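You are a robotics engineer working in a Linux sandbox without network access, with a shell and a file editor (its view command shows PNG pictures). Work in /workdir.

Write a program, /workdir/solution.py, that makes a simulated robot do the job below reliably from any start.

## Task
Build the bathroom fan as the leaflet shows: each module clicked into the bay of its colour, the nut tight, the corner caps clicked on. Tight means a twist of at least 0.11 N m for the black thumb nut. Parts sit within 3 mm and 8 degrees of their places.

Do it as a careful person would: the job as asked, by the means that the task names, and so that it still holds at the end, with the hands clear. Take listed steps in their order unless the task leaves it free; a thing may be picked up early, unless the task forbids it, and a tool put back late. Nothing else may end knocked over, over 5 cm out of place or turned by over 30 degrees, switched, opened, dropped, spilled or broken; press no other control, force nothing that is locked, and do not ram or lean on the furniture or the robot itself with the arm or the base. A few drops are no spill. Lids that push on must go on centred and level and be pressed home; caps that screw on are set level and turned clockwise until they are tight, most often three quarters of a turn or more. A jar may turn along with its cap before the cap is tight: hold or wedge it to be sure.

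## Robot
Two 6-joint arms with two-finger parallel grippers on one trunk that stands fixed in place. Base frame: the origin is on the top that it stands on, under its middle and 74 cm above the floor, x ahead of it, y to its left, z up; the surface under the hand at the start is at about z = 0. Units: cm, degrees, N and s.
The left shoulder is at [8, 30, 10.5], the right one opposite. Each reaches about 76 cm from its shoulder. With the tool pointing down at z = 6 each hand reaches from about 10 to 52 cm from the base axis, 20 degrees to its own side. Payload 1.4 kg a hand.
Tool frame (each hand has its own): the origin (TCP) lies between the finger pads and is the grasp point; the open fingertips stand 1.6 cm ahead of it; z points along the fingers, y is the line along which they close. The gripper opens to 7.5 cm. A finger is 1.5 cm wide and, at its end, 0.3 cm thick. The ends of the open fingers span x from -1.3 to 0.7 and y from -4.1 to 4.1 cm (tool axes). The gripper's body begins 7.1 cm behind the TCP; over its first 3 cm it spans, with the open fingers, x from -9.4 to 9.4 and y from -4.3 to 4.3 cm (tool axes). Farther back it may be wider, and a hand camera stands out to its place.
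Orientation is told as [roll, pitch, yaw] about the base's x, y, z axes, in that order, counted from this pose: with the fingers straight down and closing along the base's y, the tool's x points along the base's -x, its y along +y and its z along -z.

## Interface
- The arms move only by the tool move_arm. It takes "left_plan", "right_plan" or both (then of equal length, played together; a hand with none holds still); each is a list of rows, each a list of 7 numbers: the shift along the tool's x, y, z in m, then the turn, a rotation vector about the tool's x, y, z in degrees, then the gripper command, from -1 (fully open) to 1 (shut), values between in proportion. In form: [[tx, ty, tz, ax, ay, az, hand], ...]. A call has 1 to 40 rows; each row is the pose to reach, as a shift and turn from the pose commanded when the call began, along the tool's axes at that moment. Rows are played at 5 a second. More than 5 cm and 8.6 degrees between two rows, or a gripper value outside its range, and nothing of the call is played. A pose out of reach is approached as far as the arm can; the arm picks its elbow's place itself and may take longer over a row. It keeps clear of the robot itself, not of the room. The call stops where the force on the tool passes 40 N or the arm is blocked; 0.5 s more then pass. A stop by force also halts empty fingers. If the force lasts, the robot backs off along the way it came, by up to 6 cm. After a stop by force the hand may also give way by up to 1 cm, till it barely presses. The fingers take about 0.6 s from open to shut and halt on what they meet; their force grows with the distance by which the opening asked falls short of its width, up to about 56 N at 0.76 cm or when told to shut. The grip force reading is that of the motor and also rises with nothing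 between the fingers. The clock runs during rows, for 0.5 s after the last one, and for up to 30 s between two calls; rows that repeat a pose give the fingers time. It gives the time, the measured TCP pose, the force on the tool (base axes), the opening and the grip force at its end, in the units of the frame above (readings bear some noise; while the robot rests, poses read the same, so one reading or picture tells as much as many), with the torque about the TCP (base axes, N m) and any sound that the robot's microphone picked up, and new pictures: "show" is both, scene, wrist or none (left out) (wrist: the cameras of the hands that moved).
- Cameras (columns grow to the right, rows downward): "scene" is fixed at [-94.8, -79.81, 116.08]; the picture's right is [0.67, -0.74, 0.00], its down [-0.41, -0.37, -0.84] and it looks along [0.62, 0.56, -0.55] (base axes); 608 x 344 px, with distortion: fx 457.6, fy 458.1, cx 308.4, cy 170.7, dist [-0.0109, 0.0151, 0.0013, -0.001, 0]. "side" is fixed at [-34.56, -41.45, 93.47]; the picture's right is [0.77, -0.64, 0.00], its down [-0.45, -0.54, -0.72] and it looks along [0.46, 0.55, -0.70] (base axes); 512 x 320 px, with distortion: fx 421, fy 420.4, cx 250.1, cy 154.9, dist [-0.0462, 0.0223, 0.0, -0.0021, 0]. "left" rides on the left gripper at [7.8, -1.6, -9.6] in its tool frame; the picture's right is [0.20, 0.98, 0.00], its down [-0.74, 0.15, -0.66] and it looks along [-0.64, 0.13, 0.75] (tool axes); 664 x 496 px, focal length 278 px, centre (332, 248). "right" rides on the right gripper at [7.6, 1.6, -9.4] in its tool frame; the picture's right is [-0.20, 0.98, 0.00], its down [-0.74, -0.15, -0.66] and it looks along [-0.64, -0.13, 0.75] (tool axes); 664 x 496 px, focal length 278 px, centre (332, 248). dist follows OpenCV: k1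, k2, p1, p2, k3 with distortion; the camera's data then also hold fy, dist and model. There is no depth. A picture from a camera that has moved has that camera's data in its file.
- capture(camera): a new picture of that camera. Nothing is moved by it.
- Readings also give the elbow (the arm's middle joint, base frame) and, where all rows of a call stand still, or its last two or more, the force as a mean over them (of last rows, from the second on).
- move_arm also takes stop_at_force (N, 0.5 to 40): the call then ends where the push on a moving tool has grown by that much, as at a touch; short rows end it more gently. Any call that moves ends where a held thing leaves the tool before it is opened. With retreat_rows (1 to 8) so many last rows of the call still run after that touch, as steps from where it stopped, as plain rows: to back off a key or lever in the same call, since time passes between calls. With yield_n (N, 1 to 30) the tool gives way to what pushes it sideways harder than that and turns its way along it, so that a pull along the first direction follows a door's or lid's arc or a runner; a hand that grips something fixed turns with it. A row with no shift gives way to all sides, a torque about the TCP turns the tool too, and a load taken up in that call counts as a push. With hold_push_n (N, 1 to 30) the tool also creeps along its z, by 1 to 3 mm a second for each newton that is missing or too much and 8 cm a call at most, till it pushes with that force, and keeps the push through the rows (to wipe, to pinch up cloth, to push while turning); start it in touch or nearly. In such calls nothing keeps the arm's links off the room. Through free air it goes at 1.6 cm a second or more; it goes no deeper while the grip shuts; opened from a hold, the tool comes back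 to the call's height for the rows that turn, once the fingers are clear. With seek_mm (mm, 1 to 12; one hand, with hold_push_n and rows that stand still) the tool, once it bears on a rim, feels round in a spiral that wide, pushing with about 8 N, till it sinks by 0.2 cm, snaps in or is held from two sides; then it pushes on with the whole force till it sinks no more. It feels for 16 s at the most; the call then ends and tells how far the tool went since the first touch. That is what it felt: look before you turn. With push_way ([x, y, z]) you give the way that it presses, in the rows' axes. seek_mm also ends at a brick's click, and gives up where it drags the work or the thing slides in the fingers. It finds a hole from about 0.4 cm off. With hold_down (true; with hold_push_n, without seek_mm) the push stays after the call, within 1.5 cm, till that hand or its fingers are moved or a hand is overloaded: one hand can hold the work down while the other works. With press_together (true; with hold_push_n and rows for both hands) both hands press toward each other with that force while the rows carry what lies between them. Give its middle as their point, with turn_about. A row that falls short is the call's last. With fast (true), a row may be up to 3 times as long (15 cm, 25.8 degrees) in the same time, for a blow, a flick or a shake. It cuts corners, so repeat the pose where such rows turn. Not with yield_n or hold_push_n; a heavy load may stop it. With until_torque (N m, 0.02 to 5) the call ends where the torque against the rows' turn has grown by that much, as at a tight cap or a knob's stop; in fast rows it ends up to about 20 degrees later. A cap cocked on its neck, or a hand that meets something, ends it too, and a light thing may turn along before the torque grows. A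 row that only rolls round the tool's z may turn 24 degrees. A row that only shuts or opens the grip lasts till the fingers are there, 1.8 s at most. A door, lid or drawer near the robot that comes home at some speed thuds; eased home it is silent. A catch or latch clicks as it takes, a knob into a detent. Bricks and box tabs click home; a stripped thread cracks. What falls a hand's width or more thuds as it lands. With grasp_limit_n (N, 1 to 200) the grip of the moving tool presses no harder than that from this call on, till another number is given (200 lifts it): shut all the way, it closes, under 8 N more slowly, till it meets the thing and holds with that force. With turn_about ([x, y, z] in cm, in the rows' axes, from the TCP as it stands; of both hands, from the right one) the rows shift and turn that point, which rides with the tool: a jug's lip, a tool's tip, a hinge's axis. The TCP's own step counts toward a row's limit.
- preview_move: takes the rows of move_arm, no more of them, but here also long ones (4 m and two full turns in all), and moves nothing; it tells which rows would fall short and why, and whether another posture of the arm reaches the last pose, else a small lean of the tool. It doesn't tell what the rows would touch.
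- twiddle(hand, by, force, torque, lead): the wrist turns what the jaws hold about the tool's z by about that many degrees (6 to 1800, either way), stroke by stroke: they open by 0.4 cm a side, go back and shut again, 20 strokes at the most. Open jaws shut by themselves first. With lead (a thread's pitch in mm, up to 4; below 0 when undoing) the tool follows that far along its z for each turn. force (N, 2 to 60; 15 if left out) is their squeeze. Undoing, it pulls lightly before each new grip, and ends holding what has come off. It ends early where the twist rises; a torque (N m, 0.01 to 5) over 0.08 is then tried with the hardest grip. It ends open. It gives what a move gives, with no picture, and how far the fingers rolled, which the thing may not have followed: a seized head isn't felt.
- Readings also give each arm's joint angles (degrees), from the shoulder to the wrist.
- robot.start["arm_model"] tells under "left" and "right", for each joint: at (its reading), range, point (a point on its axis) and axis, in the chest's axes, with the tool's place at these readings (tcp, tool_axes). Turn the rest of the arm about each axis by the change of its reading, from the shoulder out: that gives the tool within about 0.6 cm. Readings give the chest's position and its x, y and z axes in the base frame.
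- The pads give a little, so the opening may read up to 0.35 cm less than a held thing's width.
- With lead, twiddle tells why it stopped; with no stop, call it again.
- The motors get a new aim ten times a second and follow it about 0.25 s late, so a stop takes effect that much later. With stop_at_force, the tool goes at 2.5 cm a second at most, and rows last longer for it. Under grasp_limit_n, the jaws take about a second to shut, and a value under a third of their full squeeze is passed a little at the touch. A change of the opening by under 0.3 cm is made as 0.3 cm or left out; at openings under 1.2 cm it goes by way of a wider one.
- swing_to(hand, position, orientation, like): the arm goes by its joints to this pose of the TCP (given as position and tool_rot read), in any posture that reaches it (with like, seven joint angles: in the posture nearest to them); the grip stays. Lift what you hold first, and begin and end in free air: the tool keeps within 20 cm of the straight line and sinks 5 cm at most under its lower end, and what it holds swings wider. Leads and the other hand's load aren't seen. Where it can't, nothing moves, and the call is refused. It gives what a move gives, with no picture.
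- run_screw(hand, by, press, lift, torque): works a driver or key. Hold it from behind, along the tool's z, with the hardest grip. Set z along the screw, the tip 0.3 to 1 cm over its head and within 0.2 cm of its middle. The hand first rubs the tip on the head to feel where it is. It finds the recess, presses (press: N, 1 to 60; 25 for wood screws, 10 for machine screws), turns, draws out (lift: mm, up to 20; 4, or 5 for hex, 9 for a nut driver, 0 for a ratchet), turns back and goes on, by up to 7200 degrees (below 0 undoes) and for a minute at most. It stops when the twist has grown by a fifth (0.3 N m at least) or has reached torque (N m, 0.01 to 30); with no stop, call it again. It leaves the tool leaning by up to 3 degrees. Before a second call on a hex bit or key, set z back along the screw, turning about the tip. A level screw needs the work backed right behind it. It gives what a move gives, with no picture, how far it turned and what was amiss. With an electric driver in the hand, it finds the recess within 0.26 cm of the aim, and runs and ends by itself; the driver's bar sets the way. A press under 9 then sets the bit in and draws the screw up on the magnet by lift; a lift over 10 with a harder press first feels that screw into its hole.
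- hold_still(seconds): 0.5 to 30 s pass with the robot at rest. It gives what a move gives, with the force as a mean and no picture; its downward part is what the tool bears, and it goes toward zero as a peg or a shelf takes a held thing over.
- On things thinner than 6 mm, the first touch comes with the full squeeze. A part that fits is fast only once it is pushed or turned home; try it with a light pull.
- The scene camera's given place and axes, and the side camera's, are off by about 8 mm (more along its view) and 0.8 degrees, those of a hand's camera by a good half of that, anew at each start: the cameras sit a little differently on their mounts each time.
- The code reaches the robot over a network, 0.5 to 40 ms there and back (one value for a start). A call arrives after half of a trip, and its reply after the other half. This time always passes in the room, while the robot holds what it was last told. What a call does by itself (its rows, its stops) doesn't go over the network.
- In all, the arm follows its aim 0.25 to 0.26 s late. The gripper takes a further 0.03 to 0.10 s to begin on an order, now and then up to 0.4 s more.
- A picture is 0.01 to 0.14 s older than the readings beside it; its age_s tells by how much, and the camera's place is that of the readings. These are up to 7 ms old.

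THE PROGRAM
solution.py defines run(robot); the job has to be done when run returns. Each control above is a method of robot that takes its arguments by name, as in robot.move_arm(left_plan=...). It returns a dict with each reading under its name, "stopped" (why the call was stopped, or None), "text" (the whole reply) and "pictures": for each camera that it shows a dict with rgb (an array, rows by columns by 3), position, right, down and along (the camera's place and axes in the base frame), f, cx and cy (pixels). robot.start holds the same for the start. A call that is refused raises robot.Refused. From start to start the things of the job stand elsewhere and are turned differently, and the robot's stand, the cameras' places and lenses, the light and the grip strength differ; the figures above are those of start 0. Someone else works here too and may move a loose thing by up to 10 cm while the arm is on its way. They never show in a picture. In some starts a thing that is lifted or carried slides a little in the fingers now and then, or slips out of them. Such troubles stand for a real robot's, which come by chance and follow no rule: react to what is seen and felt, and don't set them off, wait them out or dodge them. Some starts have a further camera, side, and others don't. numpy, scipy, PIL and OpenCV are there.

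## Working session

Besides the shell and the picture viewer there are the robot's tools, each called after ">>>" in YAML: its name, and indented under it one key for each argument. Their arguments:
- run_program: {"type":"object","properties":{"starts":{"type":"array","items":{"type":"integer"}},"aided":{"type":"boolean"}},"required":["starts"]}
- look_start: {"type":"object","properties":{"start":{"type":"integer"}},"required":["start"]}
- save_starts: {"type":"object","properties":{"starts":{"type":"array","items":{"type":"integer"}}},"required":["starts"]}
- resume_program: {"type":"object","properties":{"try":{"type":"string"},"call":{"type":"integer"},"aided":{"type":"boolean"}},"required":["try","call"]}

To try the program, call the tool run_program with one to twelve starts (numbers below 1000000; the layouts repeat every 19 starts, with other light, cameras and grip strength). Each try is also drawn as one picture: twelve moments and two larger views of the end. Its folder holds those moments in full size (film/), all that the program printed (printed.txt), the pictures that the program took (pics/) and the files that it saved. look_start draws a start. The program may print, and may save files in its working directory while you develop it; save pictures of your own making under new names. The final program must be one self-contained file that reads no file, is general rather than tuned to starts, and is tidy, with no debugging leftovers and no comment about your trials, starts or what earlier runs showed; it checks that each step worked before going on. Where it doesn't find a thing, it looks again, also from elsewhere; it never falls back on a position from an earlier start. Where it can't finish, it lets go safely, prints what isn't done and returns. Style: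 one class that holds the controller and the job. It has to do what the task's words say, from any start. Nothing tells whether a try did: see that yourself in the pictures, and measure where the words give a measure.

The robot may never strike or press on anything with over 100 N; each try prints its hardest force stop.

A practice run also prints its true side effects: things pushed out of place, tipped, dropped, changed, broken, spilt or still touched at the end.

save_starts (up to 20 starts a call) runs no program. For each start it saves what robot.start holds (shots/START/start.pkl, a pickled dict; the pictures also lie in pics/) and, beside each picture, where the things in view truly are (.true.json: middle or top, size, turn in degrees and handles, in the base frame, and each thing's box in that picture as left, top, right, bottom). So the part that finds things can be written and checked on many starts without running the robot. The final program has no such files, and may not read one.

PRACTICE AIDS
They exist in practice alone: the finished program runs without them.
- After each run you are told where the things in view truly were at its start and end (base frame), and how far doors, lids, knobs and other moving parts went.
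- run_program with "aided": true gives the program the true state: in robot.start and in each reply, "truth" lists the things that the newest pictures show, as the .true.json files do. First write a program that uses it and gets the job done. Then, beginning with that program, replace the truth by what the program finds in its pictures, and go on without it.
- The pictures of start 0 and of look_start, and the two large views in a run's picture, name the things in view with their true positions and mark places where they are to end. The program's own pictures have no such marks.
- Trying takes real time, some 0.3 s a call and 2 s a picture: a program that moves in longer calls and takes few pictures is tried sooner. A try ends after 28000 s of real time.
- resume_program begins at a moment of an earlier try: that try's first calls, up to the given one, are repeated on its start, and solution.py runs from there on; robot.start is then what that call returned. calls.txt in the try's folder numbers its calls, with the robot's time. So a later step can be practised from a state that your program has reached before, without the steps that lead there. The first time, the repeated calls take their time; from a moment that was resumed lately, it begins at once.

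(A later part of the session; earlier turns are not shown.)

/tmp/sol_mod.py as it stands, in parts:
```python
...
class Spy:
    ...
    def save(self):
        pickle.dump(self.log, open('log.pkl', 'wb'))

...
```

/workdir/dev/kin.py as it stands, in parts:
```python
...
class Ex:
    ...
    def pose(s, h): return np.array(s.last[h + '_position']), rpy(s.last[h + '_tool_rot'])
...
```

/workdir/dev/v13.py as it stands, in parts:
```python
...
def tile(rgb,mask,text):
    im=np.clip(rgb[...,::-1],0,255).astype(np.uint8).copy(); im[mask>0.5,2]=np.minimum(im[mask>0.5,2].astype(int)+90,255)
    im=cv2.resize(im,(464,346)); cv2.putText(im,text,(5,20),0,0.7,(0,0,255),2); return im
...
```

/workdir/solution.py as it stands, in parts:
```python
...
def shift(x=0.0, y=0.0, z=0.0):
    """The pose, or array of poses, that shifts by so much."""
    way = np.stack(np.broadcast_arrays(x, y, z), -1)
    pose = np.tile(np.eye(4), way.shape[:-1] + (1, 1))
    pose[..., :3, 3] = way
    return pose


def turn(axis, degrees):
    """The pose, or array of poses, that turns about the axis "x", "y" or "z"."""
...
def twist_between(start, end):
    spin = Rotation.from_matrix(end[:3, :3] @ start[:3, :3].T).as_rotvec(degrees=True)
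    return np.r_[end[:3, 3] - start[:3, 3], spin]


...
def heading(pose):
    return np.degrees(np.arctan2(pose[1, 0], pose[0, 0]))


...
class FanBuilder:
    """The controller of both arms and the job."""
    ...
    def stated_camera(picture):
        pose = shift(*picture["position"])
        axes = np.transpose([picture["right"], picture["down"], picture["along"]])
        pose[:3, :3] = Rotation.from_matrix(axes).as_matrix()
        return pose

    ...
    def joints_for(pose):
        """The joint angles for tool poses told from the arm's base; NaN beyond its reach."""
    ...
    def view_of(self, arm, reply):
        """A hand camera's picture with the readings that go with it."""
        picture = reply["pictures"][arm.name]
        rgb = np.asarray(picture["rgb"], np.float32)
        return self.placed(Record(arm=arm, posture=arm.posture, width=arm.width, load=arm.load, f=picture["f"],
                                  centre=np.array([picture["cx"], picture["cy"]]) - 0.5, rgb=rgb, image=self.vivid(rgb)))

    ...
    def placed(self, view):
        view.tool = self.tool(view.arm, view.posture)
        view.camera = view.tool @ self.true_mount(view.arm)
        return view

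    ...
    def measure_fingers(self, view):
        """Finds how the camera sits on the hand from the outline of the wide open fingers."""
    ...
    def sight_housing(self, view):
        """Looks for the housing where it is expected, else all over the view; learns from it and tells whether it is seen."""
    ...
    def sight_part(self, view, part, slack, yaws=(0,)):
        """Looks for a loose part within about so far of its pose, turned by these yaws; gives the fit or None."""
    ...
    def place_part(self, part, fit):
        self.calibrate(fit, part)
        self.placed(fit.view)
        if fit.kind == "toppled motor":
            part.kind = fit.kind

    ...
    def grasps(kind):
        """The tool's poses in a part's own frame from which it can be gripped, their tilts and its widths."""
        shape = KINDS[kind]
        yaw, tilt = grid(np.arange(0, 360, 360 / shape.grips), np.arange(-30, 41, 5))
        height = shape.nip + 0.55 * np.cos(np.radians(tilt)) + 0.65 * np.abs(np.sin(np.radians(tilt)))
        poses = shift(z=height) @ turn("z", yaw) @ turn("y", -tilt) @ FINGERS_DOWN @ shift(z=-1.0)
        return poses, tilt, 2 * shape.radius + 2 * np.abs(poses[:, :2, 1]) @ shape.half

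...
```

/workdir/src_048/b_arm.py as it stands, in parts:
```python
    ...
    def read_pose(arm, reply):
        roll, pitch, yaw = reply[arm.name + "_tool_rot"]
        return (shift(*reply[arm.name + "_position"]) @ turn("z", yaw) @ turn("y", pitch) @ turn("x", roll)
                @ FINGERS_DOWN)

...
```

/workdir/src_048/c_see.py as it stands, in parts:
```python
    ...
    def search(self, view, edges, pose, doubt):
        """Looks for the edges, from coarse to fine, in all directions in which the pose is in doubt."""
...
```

View /workdir/viz/m.png

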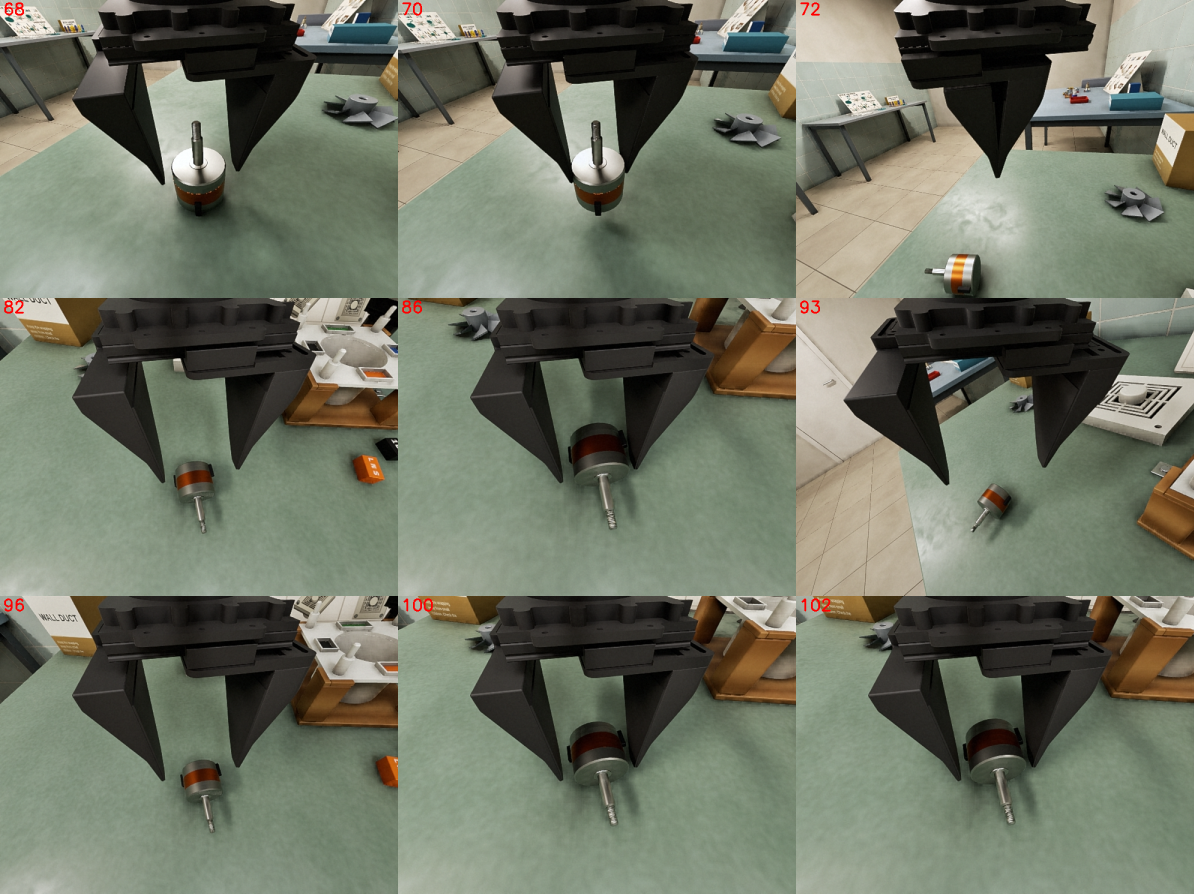

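>>> save_starts:
  starts: [201]

```text
shots/201: start.pkl, pics/000_scene.true.json, pics/000_right.true.json, pics/000_left.true.json, pics/000_side.true.json
```

```bash
cd /workdir; cat dev/v4.py | head -60
```

```text
from v1 import *
def ready(b,v):
    v.rgb=cv2.imdecode(v.png,1).astype(np.float32); v.image=b.vivid(v.rgb); return b.placed(v)
def around(b,v,size=330,gamma=0.6,pts=None,half=3.0):
    px=b.pixels(v,carried(v.tool,np.array([[0,0,1.5]])))[0]; h=half*v.f/14; k=size/2/h
    M=np.array([[-k,0,size/2+k*px[0]],[0,-k,size/2+k*px[1]]])
    im=cv2.warpAffine((255*(v.rgb[...,::-1]/255.)**gamma).astype(np.uint8),M,(size,size),flags=cv2.INTER_CUBIC)
    if pts is not None:
        for p in b.pixels(v,pts)@M[:,:2].T+M[:,2]: cv2.circle(im,tuple(np.round(p*8).astype(int)),6,(0,0,255),-1,cv2.LINE_AA,3)
    cv2.putText(im,str(v.n),(3,14),0,0.5,(0,0,255),1)
    return im
if __name__=='__main__':
    b=state(m,sys.argv[1]); lo,hi=map(int,sys.argv[2:4]); ims=[]
    for v in b.kept:
        if lo<=v.n<=hi:
            ready(b,v); pts=None
            if v.load:
                pose=v.tool@v.load.pose
                e,_=b.visible_edges(v,v.load.part,pose,b.screens(v,v.load.part)); pts=carried(pose,e[:,:3])
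            ims.append(around(b,v,pts=pts,half=float(sys.argv[4]) if len(sys.argv)>4 else 3.0))
    mont(ims[:12],'/workdir/viz/m.png',4)
```

```bash
cd /workdir; cat > dev/off.py <<'EOF'
"""offline replay of a final-build run from its pictures"""
import sys,glob,json,pickle,importlib.util,numpy as np,cv2
np.set_printoptions(precision=2,suppress=True,linewidth=200)
def load(path='/workdir/solution.py'):
    text='\n'.join(open(f).read() for f in sorted(glob.glob('/workdir/src/*.py')))
    import types; m=types.ModuleType('m'); exec(text,m.__dict__); return m
m=load()
def builder(start):
    r=m.Record(start=pickle.load(open(f'/workdir/shots/{start}/start.pkl','rb')))
    return m.FanBuilder(r)
def view(b,run,n,width=7.5):
    f=glob.glob(f'/workdir/runs/{run}/pics/{n:03d}_*.json')[0]; a=f.split('_')[-1][:-5]
    arm=b.arms[a=='right']; j=json.load(open(f))
    j['rgb']=cv2.imread(f[:-5]+'.png')[...,::-1]
    arm.posture=b.joints_for(np.linalg.inv(arm.base)@b.stated_camera(j)@np.linalg.inv(arm.mount)); arm.width=width
    return b.view_of(arm,{'pictures':{a:j}})
EOF
cd dev; python3 - <<'EOF'
from off import *
b=builder(201); run='049_start201'
for n in (11,15,18,23,26,29,31,34,37,40,46,49):
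    v=view(b,run,n); b.measure_fingers(v); print(n,b.sight_housing(v),end=' ')
print(b.housing.pose[:2,3], b.estimate[3:23])
g=[p for p in b.parts if p.kind=='grille'][0]
g.pose=m.shift(58.8,-4.8)@m.turn('z',-170)
orig=b.match
def match(view,thing,exp,doubt):
    f=orig(view,thing,exp,doubt); print('   q%.2f n%d'%(f.quality,f.count),m.twist_between(exp,f.pose),'doubt',np.sqrt(np.diag(doubt))); return f
b.match=match
for n,s in ((584,1.2),(584,0.6),(587,0.3),(588,0.3),(589,0.3)):
    v=view(b,run,n,5.5); f=b.sight_part(v,g,s)
    if f: b.place_part(g,f)
    print(n,g.pose[:3,3],m.heading(g.pose),'tool in part',(np.linalg.inv(g.pose)@b.placed(v).tool)[:3,3])
print(b.grasps('grille')[0][14][:3,3])
EOF
```

```text
11 False 15 True 18 True 23 True 26 True 29 True 31 True 34 False 37 False 40 False 46 False 49 False [34.81  3.68] [ 0.77  0.58 -0.35  0.42 -0.45  0.12  0.08 -0.03  1.9  -2.39 -0.39  0.02  0.04  0.32 -0.   -0.16  0.45 -0.34  0.07  0.11]
   q0.85 n141 [-0.17  0.    0.03 -0.02 -0.43 -0.66] doubt [ 1.2   1.2   0.24  0.29  0.36 12.  ]
584 [58.59 -4.77  0.03] -170.57551618232162 tool in part [ 0.49 -0.63  8.8 ]
   q0.85 n141 [ 0.   -0.    0.02 -0.02 -0.25 -0.  ] doubt [0.6  0.6  0.18 0.26 0.31 7.2 ]
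584 [58.58 -4.76  0.02] -170.54533931303507 tool in part [ 0.48 -0.63  8.8 ]
   q0.77 n133 [ 0.07 -0.07  0.01 -0.05 -0.39 -0.21] doubt [0.3  0.3  0.17 0.25 0.29 3.6 ]
587 [58.64 -4.81  0.02] -170.70885485502558 tool in part [ 0.33 -0.61  4.03]
   q0.81 n141 [-0.06 -0.09  0.01 -0.04 -0.31 -0.07] doubt [0.3  0.3  0.16 0.24 0.28 3.6 ]
588 [58.57 -4.9   0.01] -170.75152896211526 tool in part [ 0.34 -0.68  4.15]
   q0.87 n158 [ 0.02 -0.06 -0.04 -0.03 -0.24 -0.01] doubt [0.3  0.3  0.15 0.24 0.28 3.6 ]
589 [58.59 -4.95 -0.03] -170.73652966934029 tool in part [ 0.17 -0.42  5.37]
[-0.64  0.    4.26]
```

```bash
cd /workdir; cat > dev/st14.py <<'EOF'
"""st14.py RUN_startN lo hi arm: commanded against measured joints"""
import pickle,sys
from off import *
from scipy.spatial.transform import Rotation as R
B=m.FanBuilder
def series(run):
    log=pickle.load(open(f'/workdir/runs/{run}/log.pkl','rb'))
    cmd={}; out=[]
    for n,(name,kw,r) in enumerate(log):
        if isinstance(r,str): continue
        for a in ('left','right'):
            if a+'_position' not in r: continue
            arm=m.Record(name=a); base=m.shift(8,30 if a=='left' else -30,10.5)
            T=B.read_pose(arm,r)
            if name=='swing_to' and kw['hand']==a:
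                ro,pi,ya=kw['orientation']; cmd[a]=m.shift(*kw['position'])@m.turn('z',ya)@m.turn('y',pi)@m.turn('x',ro)@m.FINGERS_DOWN
            if name=='move_arm' and a+'_plan' in kw and a in cmd:
                rows=np.array(kw[a+'_plan']); P=np.tile(np.eye(4),(len(rows),1,1)); P[:,:3,3]=rows[:,:3]*100; P[:,:3,:3]=R.from_rotvec(rows[:,3:6],degrees=True).as_matrix()
                P=cmd[a]@P; cmd[a]=P[-1]
                out.append(m.Record(n=n,a=a,P=P,T=T,J=B.joints_for(np.linalg.inv(base)@P),j=B.joints_for(np.linalg.inv(base)@T),r=r,grip=rows[-1,6]))
    return out
if __name__=='__main__':
    for e in series(sys.argv[1]):
        if int(sys.argv[2])<=e.n<=int(sys.argv[3]):
            print(e.n,len(e.P),'cmd',e.P[-1][:3,3],'got',e.T[:3,3]-e.P[-1][:3,3],'J',e.J[-1].round(1),'lag',(e.j-e.J[-1]).round(1),'F',e.r[e.a+'_force'],e.r['text'][:0])
EOF
cd dev; python3 st14.py 048_start189 565 578; python3 - <<'EOF'
import pickle
log=pickle.load(open('/workdir/runs/048_start189/log.pkl','rb'))
for n in (570,571): print(log[n][2]['text'][:700]); print()
EOF
```

```text
565 2 cmd [19.06 16.91 15.37] got [-0.01 -0.09 -0.15] J [-46.3 -11.4 108.5  83.8  -2.1   5.8] lag [ 0.   0.2  0.2 -0.3 -0.3 -0.2] F [-1.2, 1.5, -0.9] 
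567 15 cmd [36.26 -8.96  8.17] got [ 0.16 -0.09  0.39] J [-60.1  46.6  49.7  77.7   2.7 -79.2] lag [ 0.4 -0.3 -0.6 -0.  -0.8  0.5] F [-5.6, 9.0, -2.3] 
568 5 cmd [ 36.63 -11.79   6.35] got [ 0.16 -0.1   0.13] J [-61.6  51.8  44.7  76.7   3.1 -87.5] lag [ 0.3  0.2 -0.7  0.1 -0.6  0.3] F [1.9, -2.6, 0.9] 
569 3 cmd [ 37.68 -12.12   4.88] got [-0.08 -0.4   0.5 ] J [-60.8  54.5  43.2  75.5   3.4 -88.2] lag [-0.1 -0.  -1.1  0.2 -0.7  0.3] F [-5.5, 9.1, -2.2] 
570 3 cmd [ 37.69 -12.14   3.54] got [ 1.04 -2.08  0.95] J [-60.8  57.8  39.9  77.5   3.3 -88.3] lag [ 0.  -0.3 -0.9 -4.8 -0.5  0.2] F [-5.8, 8.9, -3.0] 
571 11 cmd [ 37.68 -12.12   2.33] got [ 0.1  -0.3  -0.25] J [-60.8  57.3  43.7  74.3   3.3 -88.3] lag [ 0.   1.1 -1.5  0.3 -0.2 -0. ] F [5.0, -9.9, 2.5] 
572 12 cmd [ 37.85 -12.56   2.45] got [ 1.71 -2.85  0.67] J [-60.9  59.5  39.2  76.5   3.3 -88.2] lag [ 0.1  1.  -2.3 -6.4  0.1 -0.1] F [-0.9, 1.5, -1.4] 
573 10 cmd [ 37.85 -12.56   2.45] got [ 1.91 -3.13  0.25] J [-60.9  59.5  39.2  76.5   3.3 -88.2] lag [ 0.   1.2 -1.6 -7.9  0.4 -0.2] F [3.1, -4.3, 1.7] 
575 2 cmd [ 39.76 -15.69   2.7 ] got [ 0.08 -0.06  0.09] J [-60.8  60.7  37.6  68.6   3.7 -88.4] lag [ 0.  -0.1  0.1 -0.3  0.1 -0.1] F [0.9, -1.4, 0.0] 
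576 5 cmd [ 39.78 -15.65   6.  ] got [-0.04 -0.05 -0.65] J [-61.   53.8  44.2  64.6   4.3 -88.3] lag [-0.   1.  -0.7  0.3 -0.2 -0.1] F [5.5, -10.2, 1.6] 
578 18 cmd [32.35 17.31 15.18] got [ 0.07 -0.42 -0.26] J [-35.5   7.1  91.4  79.2   8.2 -19.3] lag [-0.4  0.5 -0.  -0.5 -0.3 -0.1] F [2.2, -1.1, 0.7] 
clock: 1056.0
left_position: [38.73, -14.22, 4.49]
left_tool_rot: [10.9, 2.4, -148.3]
left_force: [-5.8, 8.9, -3.0]
left_ft_torque: [-0.46, -0.21, 0.04]
left_width: 3.24
left_grip_force: 0.2
left_joint angles: [58.8, 64.1, 0.0, 26.3, 78.7, 92.5, -89.9]
left_elbow: [19.31, 7.99, 22.12]
right_position: [28.45, -25.26, 30.86]
right_tool_rot: [0.0, -39.1, 12.0]
right_force: [0.2, -0.1, 0.0]
right_ft_torque: [-0.03, -0.02, 0.07]
right_width: 7.5
right_grip_force: 0.1
right_joint angles: [12.0, -20.7, 0.0, 81.7, 79.9, 90.1, 0.0]
right_elbow: [-1.21, -31.51, 35.2]
left joints allow a turn about the tool's z of: [20.0, 0.0]
chest position: [-0.0, -0.01, 10.49]
chest axes: [[1.0, 0.0, 0.0], [0.0, 1.0

clock: 1058.7
left_position: [37.78, -12.42, 2.08]
left_tool_rot: [5.0, 2.9, -148.8]
left_force: [5.0, -9.9, 2.5]
left_ft_torque: [0.05, 0.0, 0.0]
left_width: 3.24
left_grip_force: 0.1
left_joint angles: [58.8, 63.8, 0.0, 31.7, 79.5, 92.9, -90.2]
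left_elbow: [19.31, 7.99, 22.12]
right_position: [28.45, -25.26, 30.86]
right_tool_rot: [0.0, -39.1, 12.0]
right_force: [-0.7, -0.3, -0.1]
right_ft_torque: [0.03, 0.03, 0.02]
right_width: 7.5
right_grip_force: 0.0
right_joint angles: [12.0, -20.7, 0.0, 81.7, 79.9, 90.1, 0.0]
right_elbow: [-1.21, -31.51, 35.2]
left joints allow a turn about the tool's z of: [20.0, -10.0]
chest position: [-0.0, -0.01, 10.49]
chest axes: [[1.0, 0.0, 0.0], [0.0, 1.0, 0.
```

```bash
cd /workdir/dev; cat > st15.py <<'EOF'
from st14 import *
for run in sys.argv[1:]:
  for d in sorted(glob.glob(f'/workdir/runs/{run}_start*')):
    name=d.split('/')[-1]
    for e in series(name):
        lag=e.j-e.J[-1]
        if np.abs(lag).max()>2.6 and not 6<e.P[-1][2,3]<13.5 or (np.abs(lag).max()>2.6 and e.grip<1):
            print(name[-8:],e.n,e.a[0],len(e.P),'g%.1f'%e.grip,'cmd',e.P[-1][:3,3].round(1),'got',(e.T[:3,3]-e.P[-1][:3,3]).round(1),'J',e.J[-1].round(0),'lag',lag.round(1))
EOF
timeout 550 python3 st15.py 046 047 048 | cut -c1-190 | head -60
```

```text
start159 580 l 12 g0.1 cmd [38.3 -5.2  6.4] got [-0.4  0.2  0.2] J [-45.  47.  52.  76.   0.  58.] lag [-0.2 -2.1  3.3 -1.8 -0.1 -0.3]
start159 581 l 3 g0.1 cmd [38.4 -5.4  4.9] got [-0.3  0.1  0.2] J [-45.  50.  50.  76.   0.  58.] lag [-0.1 -1.8  2.9 -1.7 -0.2 -0.4]
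start161 94 r 13 g1.0 cmd [ 13.  -35.3   2. ] got [-0.4  0.7  1. ] J [-56. -10. 145.  65.  -3. -29.] lag [ 0.2 -0.6 -0.8  3.6  0.2 -0.3]
start161 95 r 3 g1.0 cmd [ 13.7 -35.5   2.1] got [-0.9  1.   0.8] J [-54.  -8. 144.  65.  -3. -30.] lag [ 0.1 -0.6  0.1  3.6 -0.5  0.2]
start161 96 r 3 g1.0 cmd [ 14.3 -35.8   2.1] got [-1.2  1.2  0.8] J [-53.  -7. 142.  65.  -2. -31.] lag [-0.3 -0.7  0.6  3.9 -0.7  0.6]
start161 97 r 3 g1.0 cmd [ 14.9 -36.    2.1] got [-1.2  1.1  0.8] J [-52.  -6. 141.  65.  -2. -32.] lag [-0.1 -0.7  0.5  3.9 -0.8  0.4]
start161 98 r 3 g1.0 cmd [ 15.5 -36.3   2.1] got [-1.3  1.1  0.8] J [-51.  -4. 140.  64.  -2. -33.] lag [-0.2 -1.   0.6  3.8 -0.9  0.4]
start161 99 r 3 g1.0 cmd [ 16.1 -36.5   2.1] got [-1.4  1.1  0.8] J [-50.  -3. 139.  64.  -1. -34.] lag [-0.1 -0.7  0.7  3.8 -0.9  0.4]
start161 100 r 3 g1.0 cmd [ 16.7 -36.8   2.1] got [-1.4  1.1  0.8] J [-49.  -1. 138.  64.  -1. -35.] lag [-0.4 -0.8  0.7  3.8 -0.8  0.8]
start161 477 r 13 g1.0 cmd [ 33.5 -31.7   5.7] got [-1.9 -1.8  3.5] J [  4.  12. 109.  66.  -2.  39.] lag [-0.1 -3.4 -2.5  8.6 -5.7 -0.1]
start162 464 l 15 g-0.3 cmd [37.6 -1.4  6.2] got [ 0.3 -0.2  0.9] J [-47.  49.  50.  80.  -2.  -6.] lag [ 0.1  0.3 -2.8  1.5  0.2  0.5]
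start162 588 l 2 g1.0 cmd [ 43.8 -10.2   2.4] got [ 0.3 -0.2  0.9] J [-47.  56.  45.  58.  -6. -12.] lag [ 0.1  0.6 -2.9  1.6  0.   0. ]
start163 63 l 14 g1.0 cmd [35.2  3.  15.4] got [14.2 10.8  5. ] J [-44.  29.  61.  82.   3.  14.] lag [ 23.4   1.2 -11.8  -6.3   0.6   2.9]
start163 455 r 14 g1.0 cmd [27.3  2.1  5.8] got [1.2 1.9 4.1] J [58. 26. 87. 61.  9. 30.] lag [ 0.  -4.1 -3.3 -1.2 -0.1 -0.2]
start163 456 r 14 g1.0 cmd [26.9  1.4  4.5] got [1.6 2.6 5.2] J [58. 27. 88. 61.  9. 30.] lag [ 0.1 -5.5 -4.1 -1.8 -0.2 -0.3]
start163 457 r 14 g1.0 cmd [26.4  0.7  3.3] got [1.9 3.2 6.2] J [58. 29. 89. 62.  9. 30.] lag [ 0.1 -6.5 -5.1 -1.9 -0.2 -0.3]
start163 466 r 15 g1.0 cmd [26.9  1.3  5.8] got [1.5 2.6 5.2] J [58. 27. 85. 64.  9. 30.] lag [ 0.2 -5.2 -4.3 -2.  -0.4 -0.3]
start163 489 r 16 g1.0 cmd [38.9  0.8  4.6] got [2.  2.5 5.3] J [42. 38. 71. 64. 17. 47.] lag [ 0.  -5.  -2.8 -3.9  1.6 -0.3]
start163 514 r 18 g1.0 cmd [32.7  6.1  4.1] got [2.  3.5 5.9] J [52. 34. 78. 54. 17. 33.] lag [-0.  -4.7 -3.5 -5.2  1.7 -0.3]
start163 539 l 16 g1.0 cmd [31.6 -1.2  5.7] got [ 2.2 -2.   5. ] J [-56.  27.  85.  61.  20.  53.] lag [ 0.  -4.8 -3.3 -2.9  2.5  0.1]
start163 540 l 16 g1.0 cmd [30.7 -0.3  4.3] got [ 3.1 -2.9  6.4] J [-56.  29.  87.  62.  19.  53.] lag [ 0.  -5.9 -4.7 -3.7  3.4  0.1]
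start163 541 l 16 g1.0 cmd [29.7  0.5  2.9] got [ 3.9 -3.5  7.3] J [-56.  30.  88.  63.  18.  53.] lag [ 0.  -7.3 -5.3 -4.8  4.4  0.1]
start163 553 l 16 g1.0 cmd [31.7 -1.3  5.6] got [ 2.3 -2.1  4.8] J [-57.  27.  86.  60.  21.  53.] lag [ 0.  -4.3 -3.3 -3.1  2.5  0.2]
start163 554 l 16 g1.0 cmd [30.7 -0.5  4.1] got [ 3.2 -2.9  6.1] J [-57.  29.  87.  61.  20.  53.] lag [ 0.1 -5.7 -4.2 -4.5  3.5  0.1]
start167 642 l 13 g1.0 cmd [15.8 23.6  2.1] got [0.2 0.8 1.2] J [-81.  -0. 144.  62.  18. -24.] lag [-0.2 -0.7 -0.5  3.9  1.2 -0.2]
start167 643 l 5 g1.0 cmd [15.3 22.4  2.2] got [0.3 1.5 1.2] J [-83.   2. 141.  63.  17. -22.] lag [ 0.1 -0.6  0.7  3.9  1.8 -0.3]
start167 644 l 5 g1.0 cmd [14.8 21.1  2.2] got [0.3 1.4 1.2] J [-85.   5. 139.  64.  16. -20.] lag [ 0.2 -1.   0.5  3.9  1.5 -0.3]
start167 645 l 5 g1.0 cmd [14.3 19.9  2.2] got [0.3 1.4 1.3] J [-87.   7. 136.  65.  15. -19.] lag [-0.  -0.6  0.4  4.1  1.5 -0.1]
start167 646 l 5 g1.0 cmd [13.8 18.6  2.2] got [0.4 1.4 1.3] J [-88.  10. 133.  65.  14. -18.] lag [ 0.2 -1.1  0.6  4.1  1.2 -0.7]
start167 647 l 5 g1.0 cmd [13.3 17.4  2.2] got [0.4 1.4 1.3] J [-89.  12. 130.  66.  14. -16.] lag [ 0.1 -0.9  0.5  4.2  1.2 -0.7]
start167 648 l 5 g1.0 cmd [12.8 16.1  2.2] got [0.4 1.5 1.4] J [-90.  15. 127.  67.  13. -15.] lag [ 0.1 -1.2  0.8  4.2  1.2 -0.6]
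start169 455 l 6 g1.0 cmd [12.3 22.5  3.1] got [-0.5  1.3  0.5] J [-60. -17. 144.  67. -10. -41.] lag [-0.3 -0.2  0.2  3.3  1.   0.2]
start169 456 l 6 g1.0 cmd [12.6 20.9  3.1] got [-0.7  1.5  0.5] J [-62. -13. 141.  65. -10. -39.] lag [-0.3 -0.3  0.5  3.6  0.5  0.2]
start169 457 l 6 g1.0 cmd [12.8 19.3  3.1] got [-0.7  1.5  0.5] J [-64. -10. 138.  64. -11. -37.] lag [-0.2 -0.4  0.5  3.6  0.4  0.2]
start169 458 l 6 g1.0 cmd [13.  17.6  3.1] got [-0.7  1.6  0.6] J [-65.  -6. 135.  63. -11. -36.] lag [-0.1 -0.5  0.6  3.7  0.4  0.3]
start169 459 l 6 g1.0 cmd [13.2 16.   3.1] got [-0.6  1.7  0.6] J [-66.  -2. 132.  63. -11. -34.] lag [ 0.1 -0.7  0.7  3.7  0.5 -0. ]
start169 460 l 6 g1.0 cmd [13.5 14.4  3.1] got [-0.5  1.6  0.6] J [-67.   1. 128.  63. -11. -33.] lag [ 0.2 -0.9  0.7  3.4  0.5 -0. ]
start170 514 l 12 g1.0 cmd [30.1 23.5  5.6] got [2.  0.8 3.6] J [-21.  -2. 122.  62.  -8. -65.] lag [-0.3 -4.  -4.4  2.2  5.2 -0.1]
start171 397 l 16 g0.1 cmd [ 28.7 -14.7   7.5] got [-0.6  0.2  0.1] J [-61.  49.  46.  78.   4.  81.] lag [-0.3 -2.2  3.7 -1.9 -0.5 -0.3]
start172 460 l 12 g1.0 cmd [ 1.5 19.7  3.2] got [-0.4  0.7  0.8] J [-97.  -4. 138.  65.  -9.  36.] lag [-0.9 -0.8 -0.4  2.6 -1.2  0.1]
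start172 461 l 6 g1.0 cmd [ 2.1 18.2  3.3] got [-0.7  1.5  0.8] J [-95.  -1. 135.  65.  -8.  34.] lag [-1.1 -0.6  0.6  3.2 -2.   0.3]
start172 462 l 6 g1.0 cmd [ 2.8 16.6  3.2] got [-0.8  1.7  0.8] J [-93.   2. 131.  65.  -8.  32.] lag [-1.2 -0.9  1.   3.3 -2.1  0.4]
start172 463 l 6 g1.0 cmd [ 3.4 15.1  3.2] got [-0.7  1.6  0.9] J [-91.   6. 128.  66.  -7.  31.] lag [-0.9 -0.9  0.8  3.3 -1.8  0.1]
start172 464 l 6 g1.0 cmd [ 4.1 13.6  3.2] got [-0.8  1.6  0.9] J [-90.   9. 124.  66.  -7.  29.] lag [-1.  -1.   1.   3.2 -1.7  0.2]
start172 465 l 6 g1.0 cmd [ 4.8 12.1  3.1] got [-0.8  1.6  0.9] J [-88.  12. 121.  67.  -6.  28.] lag [-1.1 -1.   0.8  3.4 -1.6  0.3]
start173 591 l 13 g1.0 cmd [13.1 25.1  2.6] got [0.  0.9 1. ] J [-71.  -7. 145.  67.   3. -33.] lag [ 0.3 -0.4 -0.5  3.6  0.9 -0.6]
start173 592 l 6 g1.0 cmd [12.9 23.5  2.8] got [0.  1.6 0.9] J [-73.  -4. 141.  68.   2. -31.] lag [ 0.2 -0.9  0.9  3.4  1.5 -0.7]
start173 593 l 6 g1.0 cmd [12.7 21.8  2.8] got [0.1 1.7 0.9] J [-75.  -0. 138.  68.   1. -29.] lag [ 0.4 -0.8  1.   3.4  1.6 -0.8]
start173 594 l 6 g1.0 cmd [12.5 20.1  2.8] got [0.2 1.5 0.9] J [-77.   3. 134.  68.   0. -27.] lag [ 0.2 -1.   0.8  3.2  1.4 -0.6]
start173 595 l 6 g1.0 cmd [12.2 18.5  2.8] got [0.3 1.4 1. ] J [-78.   6. 131.  68.  -0. -26.] lag [ 0.4 -1.   0.6  3.4  1.4 -0.8]
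start173 596 l 6 g1.0 cmd [12.  16.8  2.8] got [0.2 1.5 1. ] J [-80.  10. 127.  69.  -1. -25.] lag [ 0.3 -0.9  0.7  3.4  1.3 -0.7]
start173 597 l 6 g1.0 cmd [11.8 15.2  2.7] got [0.3 1.6 1. ] J [-81.  13. 123.  69.  -1. -24.] lag [ 0.4 -1.2  0.9  3.3  1.3 -0.8]
start175 488 l 4 g1.0 cmd [13.5 19.7  3.1] got [0.2 1.1 0.5] J [-77. -26. 146.  59.   2. -32.] lag [-0.1 -1.  -0.2  3.   1.7  0.3]
start175 489 l 4 g1.0 cmd [13.4 19.   3.1] got [0.3 1.6 0.5] J [-78. -25. 146.  58.   2. -31.] lag [-0.  -0.8 -0.1  3.9  2.2  0.1]
start175 490 l 4 g1.0 cmd [13.3 18.3  3.1] got [0.3 2.  0.5] J [-79. -23. 145.  57.   2. -30.] lag [ 0.2 -0.7  0.1  4.7  2.1 -0.1]
start175 491 l 4 g1.0 cmd [13.2 17.6  3.1] got [0.2 2.2 0.5] J [-80. -21. 144.  56.   2. -30.] lag [ 0.1 -0.8  0.3  5.   2.  -0. ]
start175 492 l 4 g1.0 cmd [13.1 16.9  3. ] got [0.1 2.4 0.5] J [-80. -19. 143.  56.   2. -29.] lag [-0.2 -0.7  0.3  5.4  2.1  0.3]
start175 525 l 3 g1.0 cmd [12.8 18.4  3. ] got [0.5 1.  0.6] J [-81. -24. 145.  57.   2. -29.] lag [-0.1 -1.1 -0.3  2.8  2.1 -0. ]
start175 526 l 3 g1.0 cmd [12.5 17.8  3. ] got [0.5 1.3 0.6] J [-82. -22. 144.  56.   2. -28.] lag [ 0.1 -0.9 -0.2  3.5  2.4 -0.2]
start175 527 l 3 g1.0 cmd [12.3 17.1  3. ] got [0.5 1.6 0.6] J [-83. -20. 143.  56.   2. -27.] lag [-0.1 -0.7 -0.1  4.   2.5 -0.1]
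```

```bash
cd /workdir/dev; cat > st15.py <<'EOF'
from st14 import *
rows=[]
for run in sys.argv[1:]:
  for d in sorted(glob.glob(f'/workdir/runs/{run}_start*')):
    name=d.split('/')[-1]
    for e in series(name):
        lag=e.j-e.J[-1]; err=e.T[:3,3]-e.P[-1][:3,3]
        if e.grip<1 and not e.r['stopped']:
            rj=e.r[e.a+'_joint angles']
            rows.append([e.J[-1][2],rj[3],np.linalg.norm(err),e.P[-1][2,3],e.J[-1][3],len(e.P)])
            if np.linalg.norm(err)>1.15:
                print(name[-8:],e.n,e.a[0],len(e.P),'cmd',e.P[-1][:3,3].round(1),'got',err.round(1),'J',e.J[-1].round(0),'lag',lag.round(1),'rep',np.round(rj)[[1,3,4]])
np.save('/tmp/rows.npy',rows)
rows=np.array(rows)
for lo in range(20,150,8):
    s=(rows[:,0]>=lo)&(rows[:,0]<lo+8)
    if s.any(): print(lo,s.sum(),np.percentile(rows[s,2],[50,90,99,100]), 'rep elbow',rows[s,1].mean().round())
EOF
timeout 550 python3 st15.py 043 046 047 048 | cut -c1-190 | tail -70
```

```text
start148 470 l 5 cmd [45.4 -6.1  6.8] got [-0.1  0.5 -1.3] J [-41.  50.  46.  67. -21. -52.] lag [0.1 1.1 0.5 0.3 0.5 0.1] rep [60. 30. 75.]
start151 596 l 3 cmd [ 37.6 -12.2   5.2] got [ 1.3 -1.3 -0.1] J [ -59.   54.   43.   78.   -2. -103.] lag [ 0.7  0.8 -0.9 -3.7 -0.6  0. ] rep [61. 30. 80.]
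start157 488 l 2 cmd [41.3  3.6  7.9] got [ 0.1 -0.1  1.1] J [-40.  37.  64.  74.  -9. -53.] lag [-0.1 -1.5 -0.2 -0.   0.3  0.2] rep [41. 56. 77.]
start157 575 r 2 cmd [34.5 -2.4  8.8] got [0.2 0.1 1.1] J [ 44.  27.  78.  70.  -5. -46.] lag [-0.2 -1.1 -1.1  0.6  0.3  0. ] rep [30. 72. 72.]
start157 624 r 2 cmd [40.5  9.5 11. ] got [0.5 0.6 1.9] J [51. 32. 71. 43. -4. -8.] lag [ 0.1 -1.3 -1.  -1.2 -0.3 -0.1] rep [34. 65. 43.]
start157 690 l 2 cmd [41.3 -2.5 10.4] got [ 0.  -0.2  1.2] J [-31.  36.  70.  70. -23. 104.] lag [ 0.1 -1.4  0.1 -0.4 -1.   0.2] rep [39. 62. 73.]
start161 68 r 3 cmd [ 54.9 -63.4   6.8] got [ 0.   0.3 -1.3] J [-35.  47.  57.  39.  -3.  -7.] lag [ 0.3  1.4 -0.3  0.5 -0.2 -0.4] rep [54. 46. 44.]
start163 459 r 2 cmd [28.1  3.4  8.7] got [0.5 0.6 1.4] J [59. 23. 85. 60.  8. 30.] lag [-0.2 -1.1 -1.5 -0.3 -0.  -0.3] rep [24. 80. 61.]
start163 491 r 2 cmd [40.5  2.8  8.8] got [0.4 0.6 1.5] J [42. 34. 69. 60. 19. 47.] lag [-0.  -1.1 -1.1 -0.6  0.7 -0.4] rep [37. 61. 63.]
start163 516 r 2 cmd [34.4  9.   8.8] got [0.4 0.7 1.7] J [52. 31. 76. 50. 18. 33.] lag [-0.1 -1.1 -1.2 -0.8  0.6 -0.4] rep [33. 69. 52.]
start163 556 l 2 cmd [33.6 -3.2  9. ] got [ 0.4 -0.2  1.2] J [-57.  24.  84.  57.  23.  53.] lag [ 0.2 -1.  -0.8 -0.   0.5  0.3] rep [25. 80. 56.]
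start163 578 l 2 cmd [34.2  4.  10.9] got [ 0.6 -0.4  1.2] J [-42.  -2. 116.  29. -10. -15.] lag [ 0.  -0.6 -1.2 -0.5  0.3  0.1] rep [  0. 111.  29.]
start163 639 l 2 cmd [27.4 -3.9 11.1] got [ 0.4 -0.2  1.3] J [-73.  23.  84.  72.  15. -94.] lag [-0.  -0.7 -1.5  0.8  1.3  0.3] rep [23. 81. 73.]
start163 644 l 3 cmd [ 16.2 -18.2   5.3] got [ 0.5 -0.1  1.2] J [-81.  39.  69.  49.   4.   5.] lag [ 0.4 -0.1 -2.4  2.1  0.2 -0.2] rep [40. 65. 52.]
start163 658 l 2 cmd [41.  -3.3 10.8] got [ 0.5 -0.3  1.5] J [-46.  35.  62.  61.   1.   2.] lag [ 0.1 -0.7 -1.8  0.2  0.2  0.3] rep [39. 53. 64.]
start168 602 l 12 cmd [48.   4.6  5.6] got [-0.1 -0.5  1.3] J [-32.  48.  52.  68.  -3. -11.] lag [-0.7 -0.3 -2.4  1.7  0.3  0.3] rep [55. 36. 76.]
start176 475 r 9 cmd [40.4  6.4 15.8] got [-0.1  0.2  1.1] J [ 47.  39.  46.  77. -11. -72.] lag [ 0.1 -1.1 -0.4 -0.2  0.3  0.4] rep [44. 35. 81.]
start176 569 r 2 cmd [40.5  9.3 10.8] got [0.5 0.4 1.8] J [49. 32. 71. 43.  7.  7.] lag [-0.1 -1.2 -1.1 -0.7  0.1  0.1] rep [35. 64. 45.]
start176 591 r 2 cmd [27.2 10.4 11.2] got [0.4 0.1 1.1] J [ 75.  33.  68.  75. -13. 104.] lag [-0.1 -0.8 -0.9  0.2 -1.1 -0.1] rep [34. 66. 76.]
start177 48 l 11 cmd [47.4 58.3 10.2] got [2.5 1.7 1.1] J [ 35.  48.  42.  75.  -3. -18.] lag [ 0.2 -1.   0.6 -7.7 -0.6  0.6] rep [57. 24. 76.]
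start177 49 l 2 cmd [47.4 58.3 10.2] got [2.6 1.8 0.9] J [ 35.  48.  42.  75.  -3. -18.] lag [ 0.2 -0.8  0.8 -8.3 -0.4  0.6] rep [57. 24. 75.]
start177 56 l 9 cmd [47. 58. 10.] got [0.7 0.6 0.7] J [36. 46. 46. 73.  1.  9.] lag [ 0.2 -0.1 -1.2 -1.3 -0.6 -0.4] rep [54. 29. 78.]
start180 64 r 3 cmd [ 55.  -63.4   5.4] got [-0.1  0.3 -1.3] J [-38.  50.  55.  40.  14.  19.] lag [ 0.3  1.3 -0.2  0.7 -0.5 -0.2] rep [57. 44. 46.]
start181 588 l 4 cmd [ 43.  -10.3   5.2] got [ 0.   0.4 -1.4] J [-49.  52.  46.  58.  -2.  -1.] lag [ 0.3  0.8  1.4 -0.9 -0.   0.1] rep [59. 36. 63.]
start182 516 r 2 cmd [34.5  8.9  9.1] got [0.3 0.6 1.2] J [52. 29. 77. 48. 20. 33.] lag [ 0.1 -0.7 -0.9 -0.6  0.2 -0. ] rep [32. 71. 50.]
start182 542 l 2 cmd [33.9 -3.2  9.3] got [ 0.5 -0.2  1.1] J [-56.  25.  81.  59.  23.  54.] lag [ 0.2 -1.2 -0.4 -0.6  0.5 -0.1] rep [26. 78. 58.]
start182 674 r 2 cmd [40.7 -3.4 11.3] got [0.3 0.3 1.2] J [39. 28. 71. 64.  2.  6.] lag [ 0.  -1.1 -0.8 -0.3  0.   0. ] rep [32. 64. 66.]
start183 97 r 9 cmd [39.9  9.3 16. ] got [0.6 1.  0.7] J [54. 43. 39. 76.  4. 59.] lag [ 0.3 -0.6  0.7 -3.6 -0.6 -0.4] rep [50. 26. 79.]
start183 571 l 16 cmd [29.4 -3.   6.6] got [0.5 0.1 1.1] J [-55.  37.  69.  73.  -2.  14.] lag [ 0.6 -0.6 -1.5  1.1  0.2 -0.6] rep [40. 62. 76.]
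start184 574 l 5 cmd [ 39.  -16.2   6.2] got [-0.4  0.1 -1.2] J [-58.  52.  45.  54.   7.   8.] lag [-0.2  0.8  0.8 -0.  -0.3 -0.2] rep [58. 37. 58.]
start186 477 l 19 cmd [45.5 -6.1  6.8] got [-0.3  0.3 -1.1] J [-41.  50.  47.  65. -20. -50.] lag [-0.1  0.3  1.6 -0.4  0.5  0.2] rep [58. 34. 72.]
start189 570 l 3 cmd [ 37.7 -12.1   3.5] got [ 1.  -2.1  0.9] J [-61.  58.  40.  78.   3. -88.] lag [ 0.  -0.3 -0.9 -4.8 -0.5  0.2] rep [64. 26. 79.]
start189 572 l 12 cmd [ 37.9 -12.6   2.5] got [ 1.7 -2.8  0.7] J [-61.  59.  39.  77.   3. -88.] lag [ 0.1  1.  -2.3 -6.4  0.1 -0.1] rep [68. 22. 77.]
28 8 [0.35 0.81 0.92 0.93] rep elbow 30.0
36 83 [0.56 0.89 3.34 3.39] rep elbow 29.0
44 191 [0.49 1.01 1.33 1.41] rep elbow 38.0
52 247 [0.43 0.77 1.23 1.37] rep elbow 48.0
60 287 [0.36 0.69 1.02 1.57] rep elbow 59.0
68 374 [0.33 0.73 1.37 2.11] rep elbow 67.0
76 438 [0.35 0.69 1.04 1.34] rep elbow 77.0
84 750 [0.33 0.64 0.89 1.65] rep elbow 84.0
92 686 [0.39 0.66 0.84 0.95] rep elbow 92.0
100 1010 [0.38 0.61 0.84 0.96] rep elbow 101.0
108 1001 [0.34 0.54 0.77 1.43] rep elbow 109.0
116 1830 [0.21 0.43 0.63 1.14] rep elbow 117.0
124 1587 [0.2  0.4  0.57 0.95] rep elbow 124.0
132 243 [0.27 0.44 0.85 0.94] rep elbow 133.0
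140 61 [0.25 0.4  0.75 0.96] rep elbow 141.0
148 8 [0.24 0.32 0.35 0.35] rep elbow 148.0
```

```bash
cd /workdir/dev; cat > st16.py <<'EOF'
from st14 import *
import re
for d in sorted(glob.glob('/workdir/runs/0[34][0-9]_start*/dev.txt')):
    t=open(d).read(); name=d.split('/')[-2]
    if not re.search("leaves the tool|left the|isn't held as|stopped on its way|slipped",t): continue
    try: S=series(name)
    except Exception as ex: print(name,ex); continue
    for k,e in enumerate(S):
        if e.grip==1 and k>3 and S[k-1].a==e.a and S[k-1].grip==1 and S[k-1].r[e.a+'_width']-e.r[e.a+'_width']>0.6 and e.r[e.a+'_width']<0.5:
            j=k
            while S[j-1].grip==1: j-=1
            print(name,e.n,'calls after grip',k-j,'w',S[j].r[e.a+'_width'],'grip at',S[j].T[:3,3].round(0),'lost by',e.T[:3,3].round(0),'goal',e.P[-1][:3,3].round(0),'dt %.1f'%(e.r['clock']-S[j].r['clock']),t.splitlines()[-1][:10],(e.r['stopped'] or '')[:60])
EOF
timeout 550 python3 st16.py | cut -c1-220
```

```text
035_start105 515 calls after grip 2 w 1.71 grip at [39. 17.  2.] lost by [37. 18. 16.] goal [33. 23. 16.] dt 3.3 DONE t=122 stopped in row 7 (left hand): the held thing left the tool; 
035_start107 94 calls after grip 1 w 4.09 grip at [ 6. 58.  5.] lost by [ 6. 57.  8.] goal [ 6. 58.  8.] dt 1.4 DONE t=135 stopped in row 4 (left hand): the held thing left the tool; 
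039_start136 303 calls after grip 2 w 4.1 grip at [ 8. 54.  4.] lost by [26. 35. 36.] goal [26. 35. 36.] dt 7.8 STUCK stopped in row 19 (left hand): the held thing left the tool;
040_start131 426 calls after grip 2 w 1.7 grip at [42. 25.  2.] lost by [39. 22. 16.] goal [27. 19. 16.] dt 3.5 DONE t=140 stopped in row 6 (left hand): the held thing left the tool; 
040_start141 50 calls after grip 2 w 4.08 grip at [15. 54.  4.] lost by [20. 50. 16.] goal [27. 36. 16.] dt 4.9 STUCK stopped in row 8 (left hand): the held thing left the tool; 
043_start150 53 calls after grip 2 w 4.08 grip at [14. 46.  4.] lost by [15. 47. 24.] goal [26. 25. 11.] dt 4.0 STUCK stopped in row 5 (left hand): the held thing left the tool; 
043_start154 78 calls after grip 2 w 4.1 grip at [16. 53.  4.] lost by [21. 47. 21.] goal [23. 41. 21.] dt 5.1 DONE t=137 stopped in row 11 (left hand): the held thing left the tool;
046_start163 63 calls after grip 2 w 2.9 grip at [51. 16.  3.] lost by [49. 14. 20.] goal [35.  3. 15.] dt 3.3 DONE t=131 stopped in row 5 (left hand): the held thing left the tool; 
048_start186 416 calls after grip 2 w 1.7 grip at [33. 11.  2.] lost by [32. 13. 12.] goal [27. 19. 13.] dt 2.7 DONE t=124 stopped in row 5 (left hand): the held thing left the tool; 
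```

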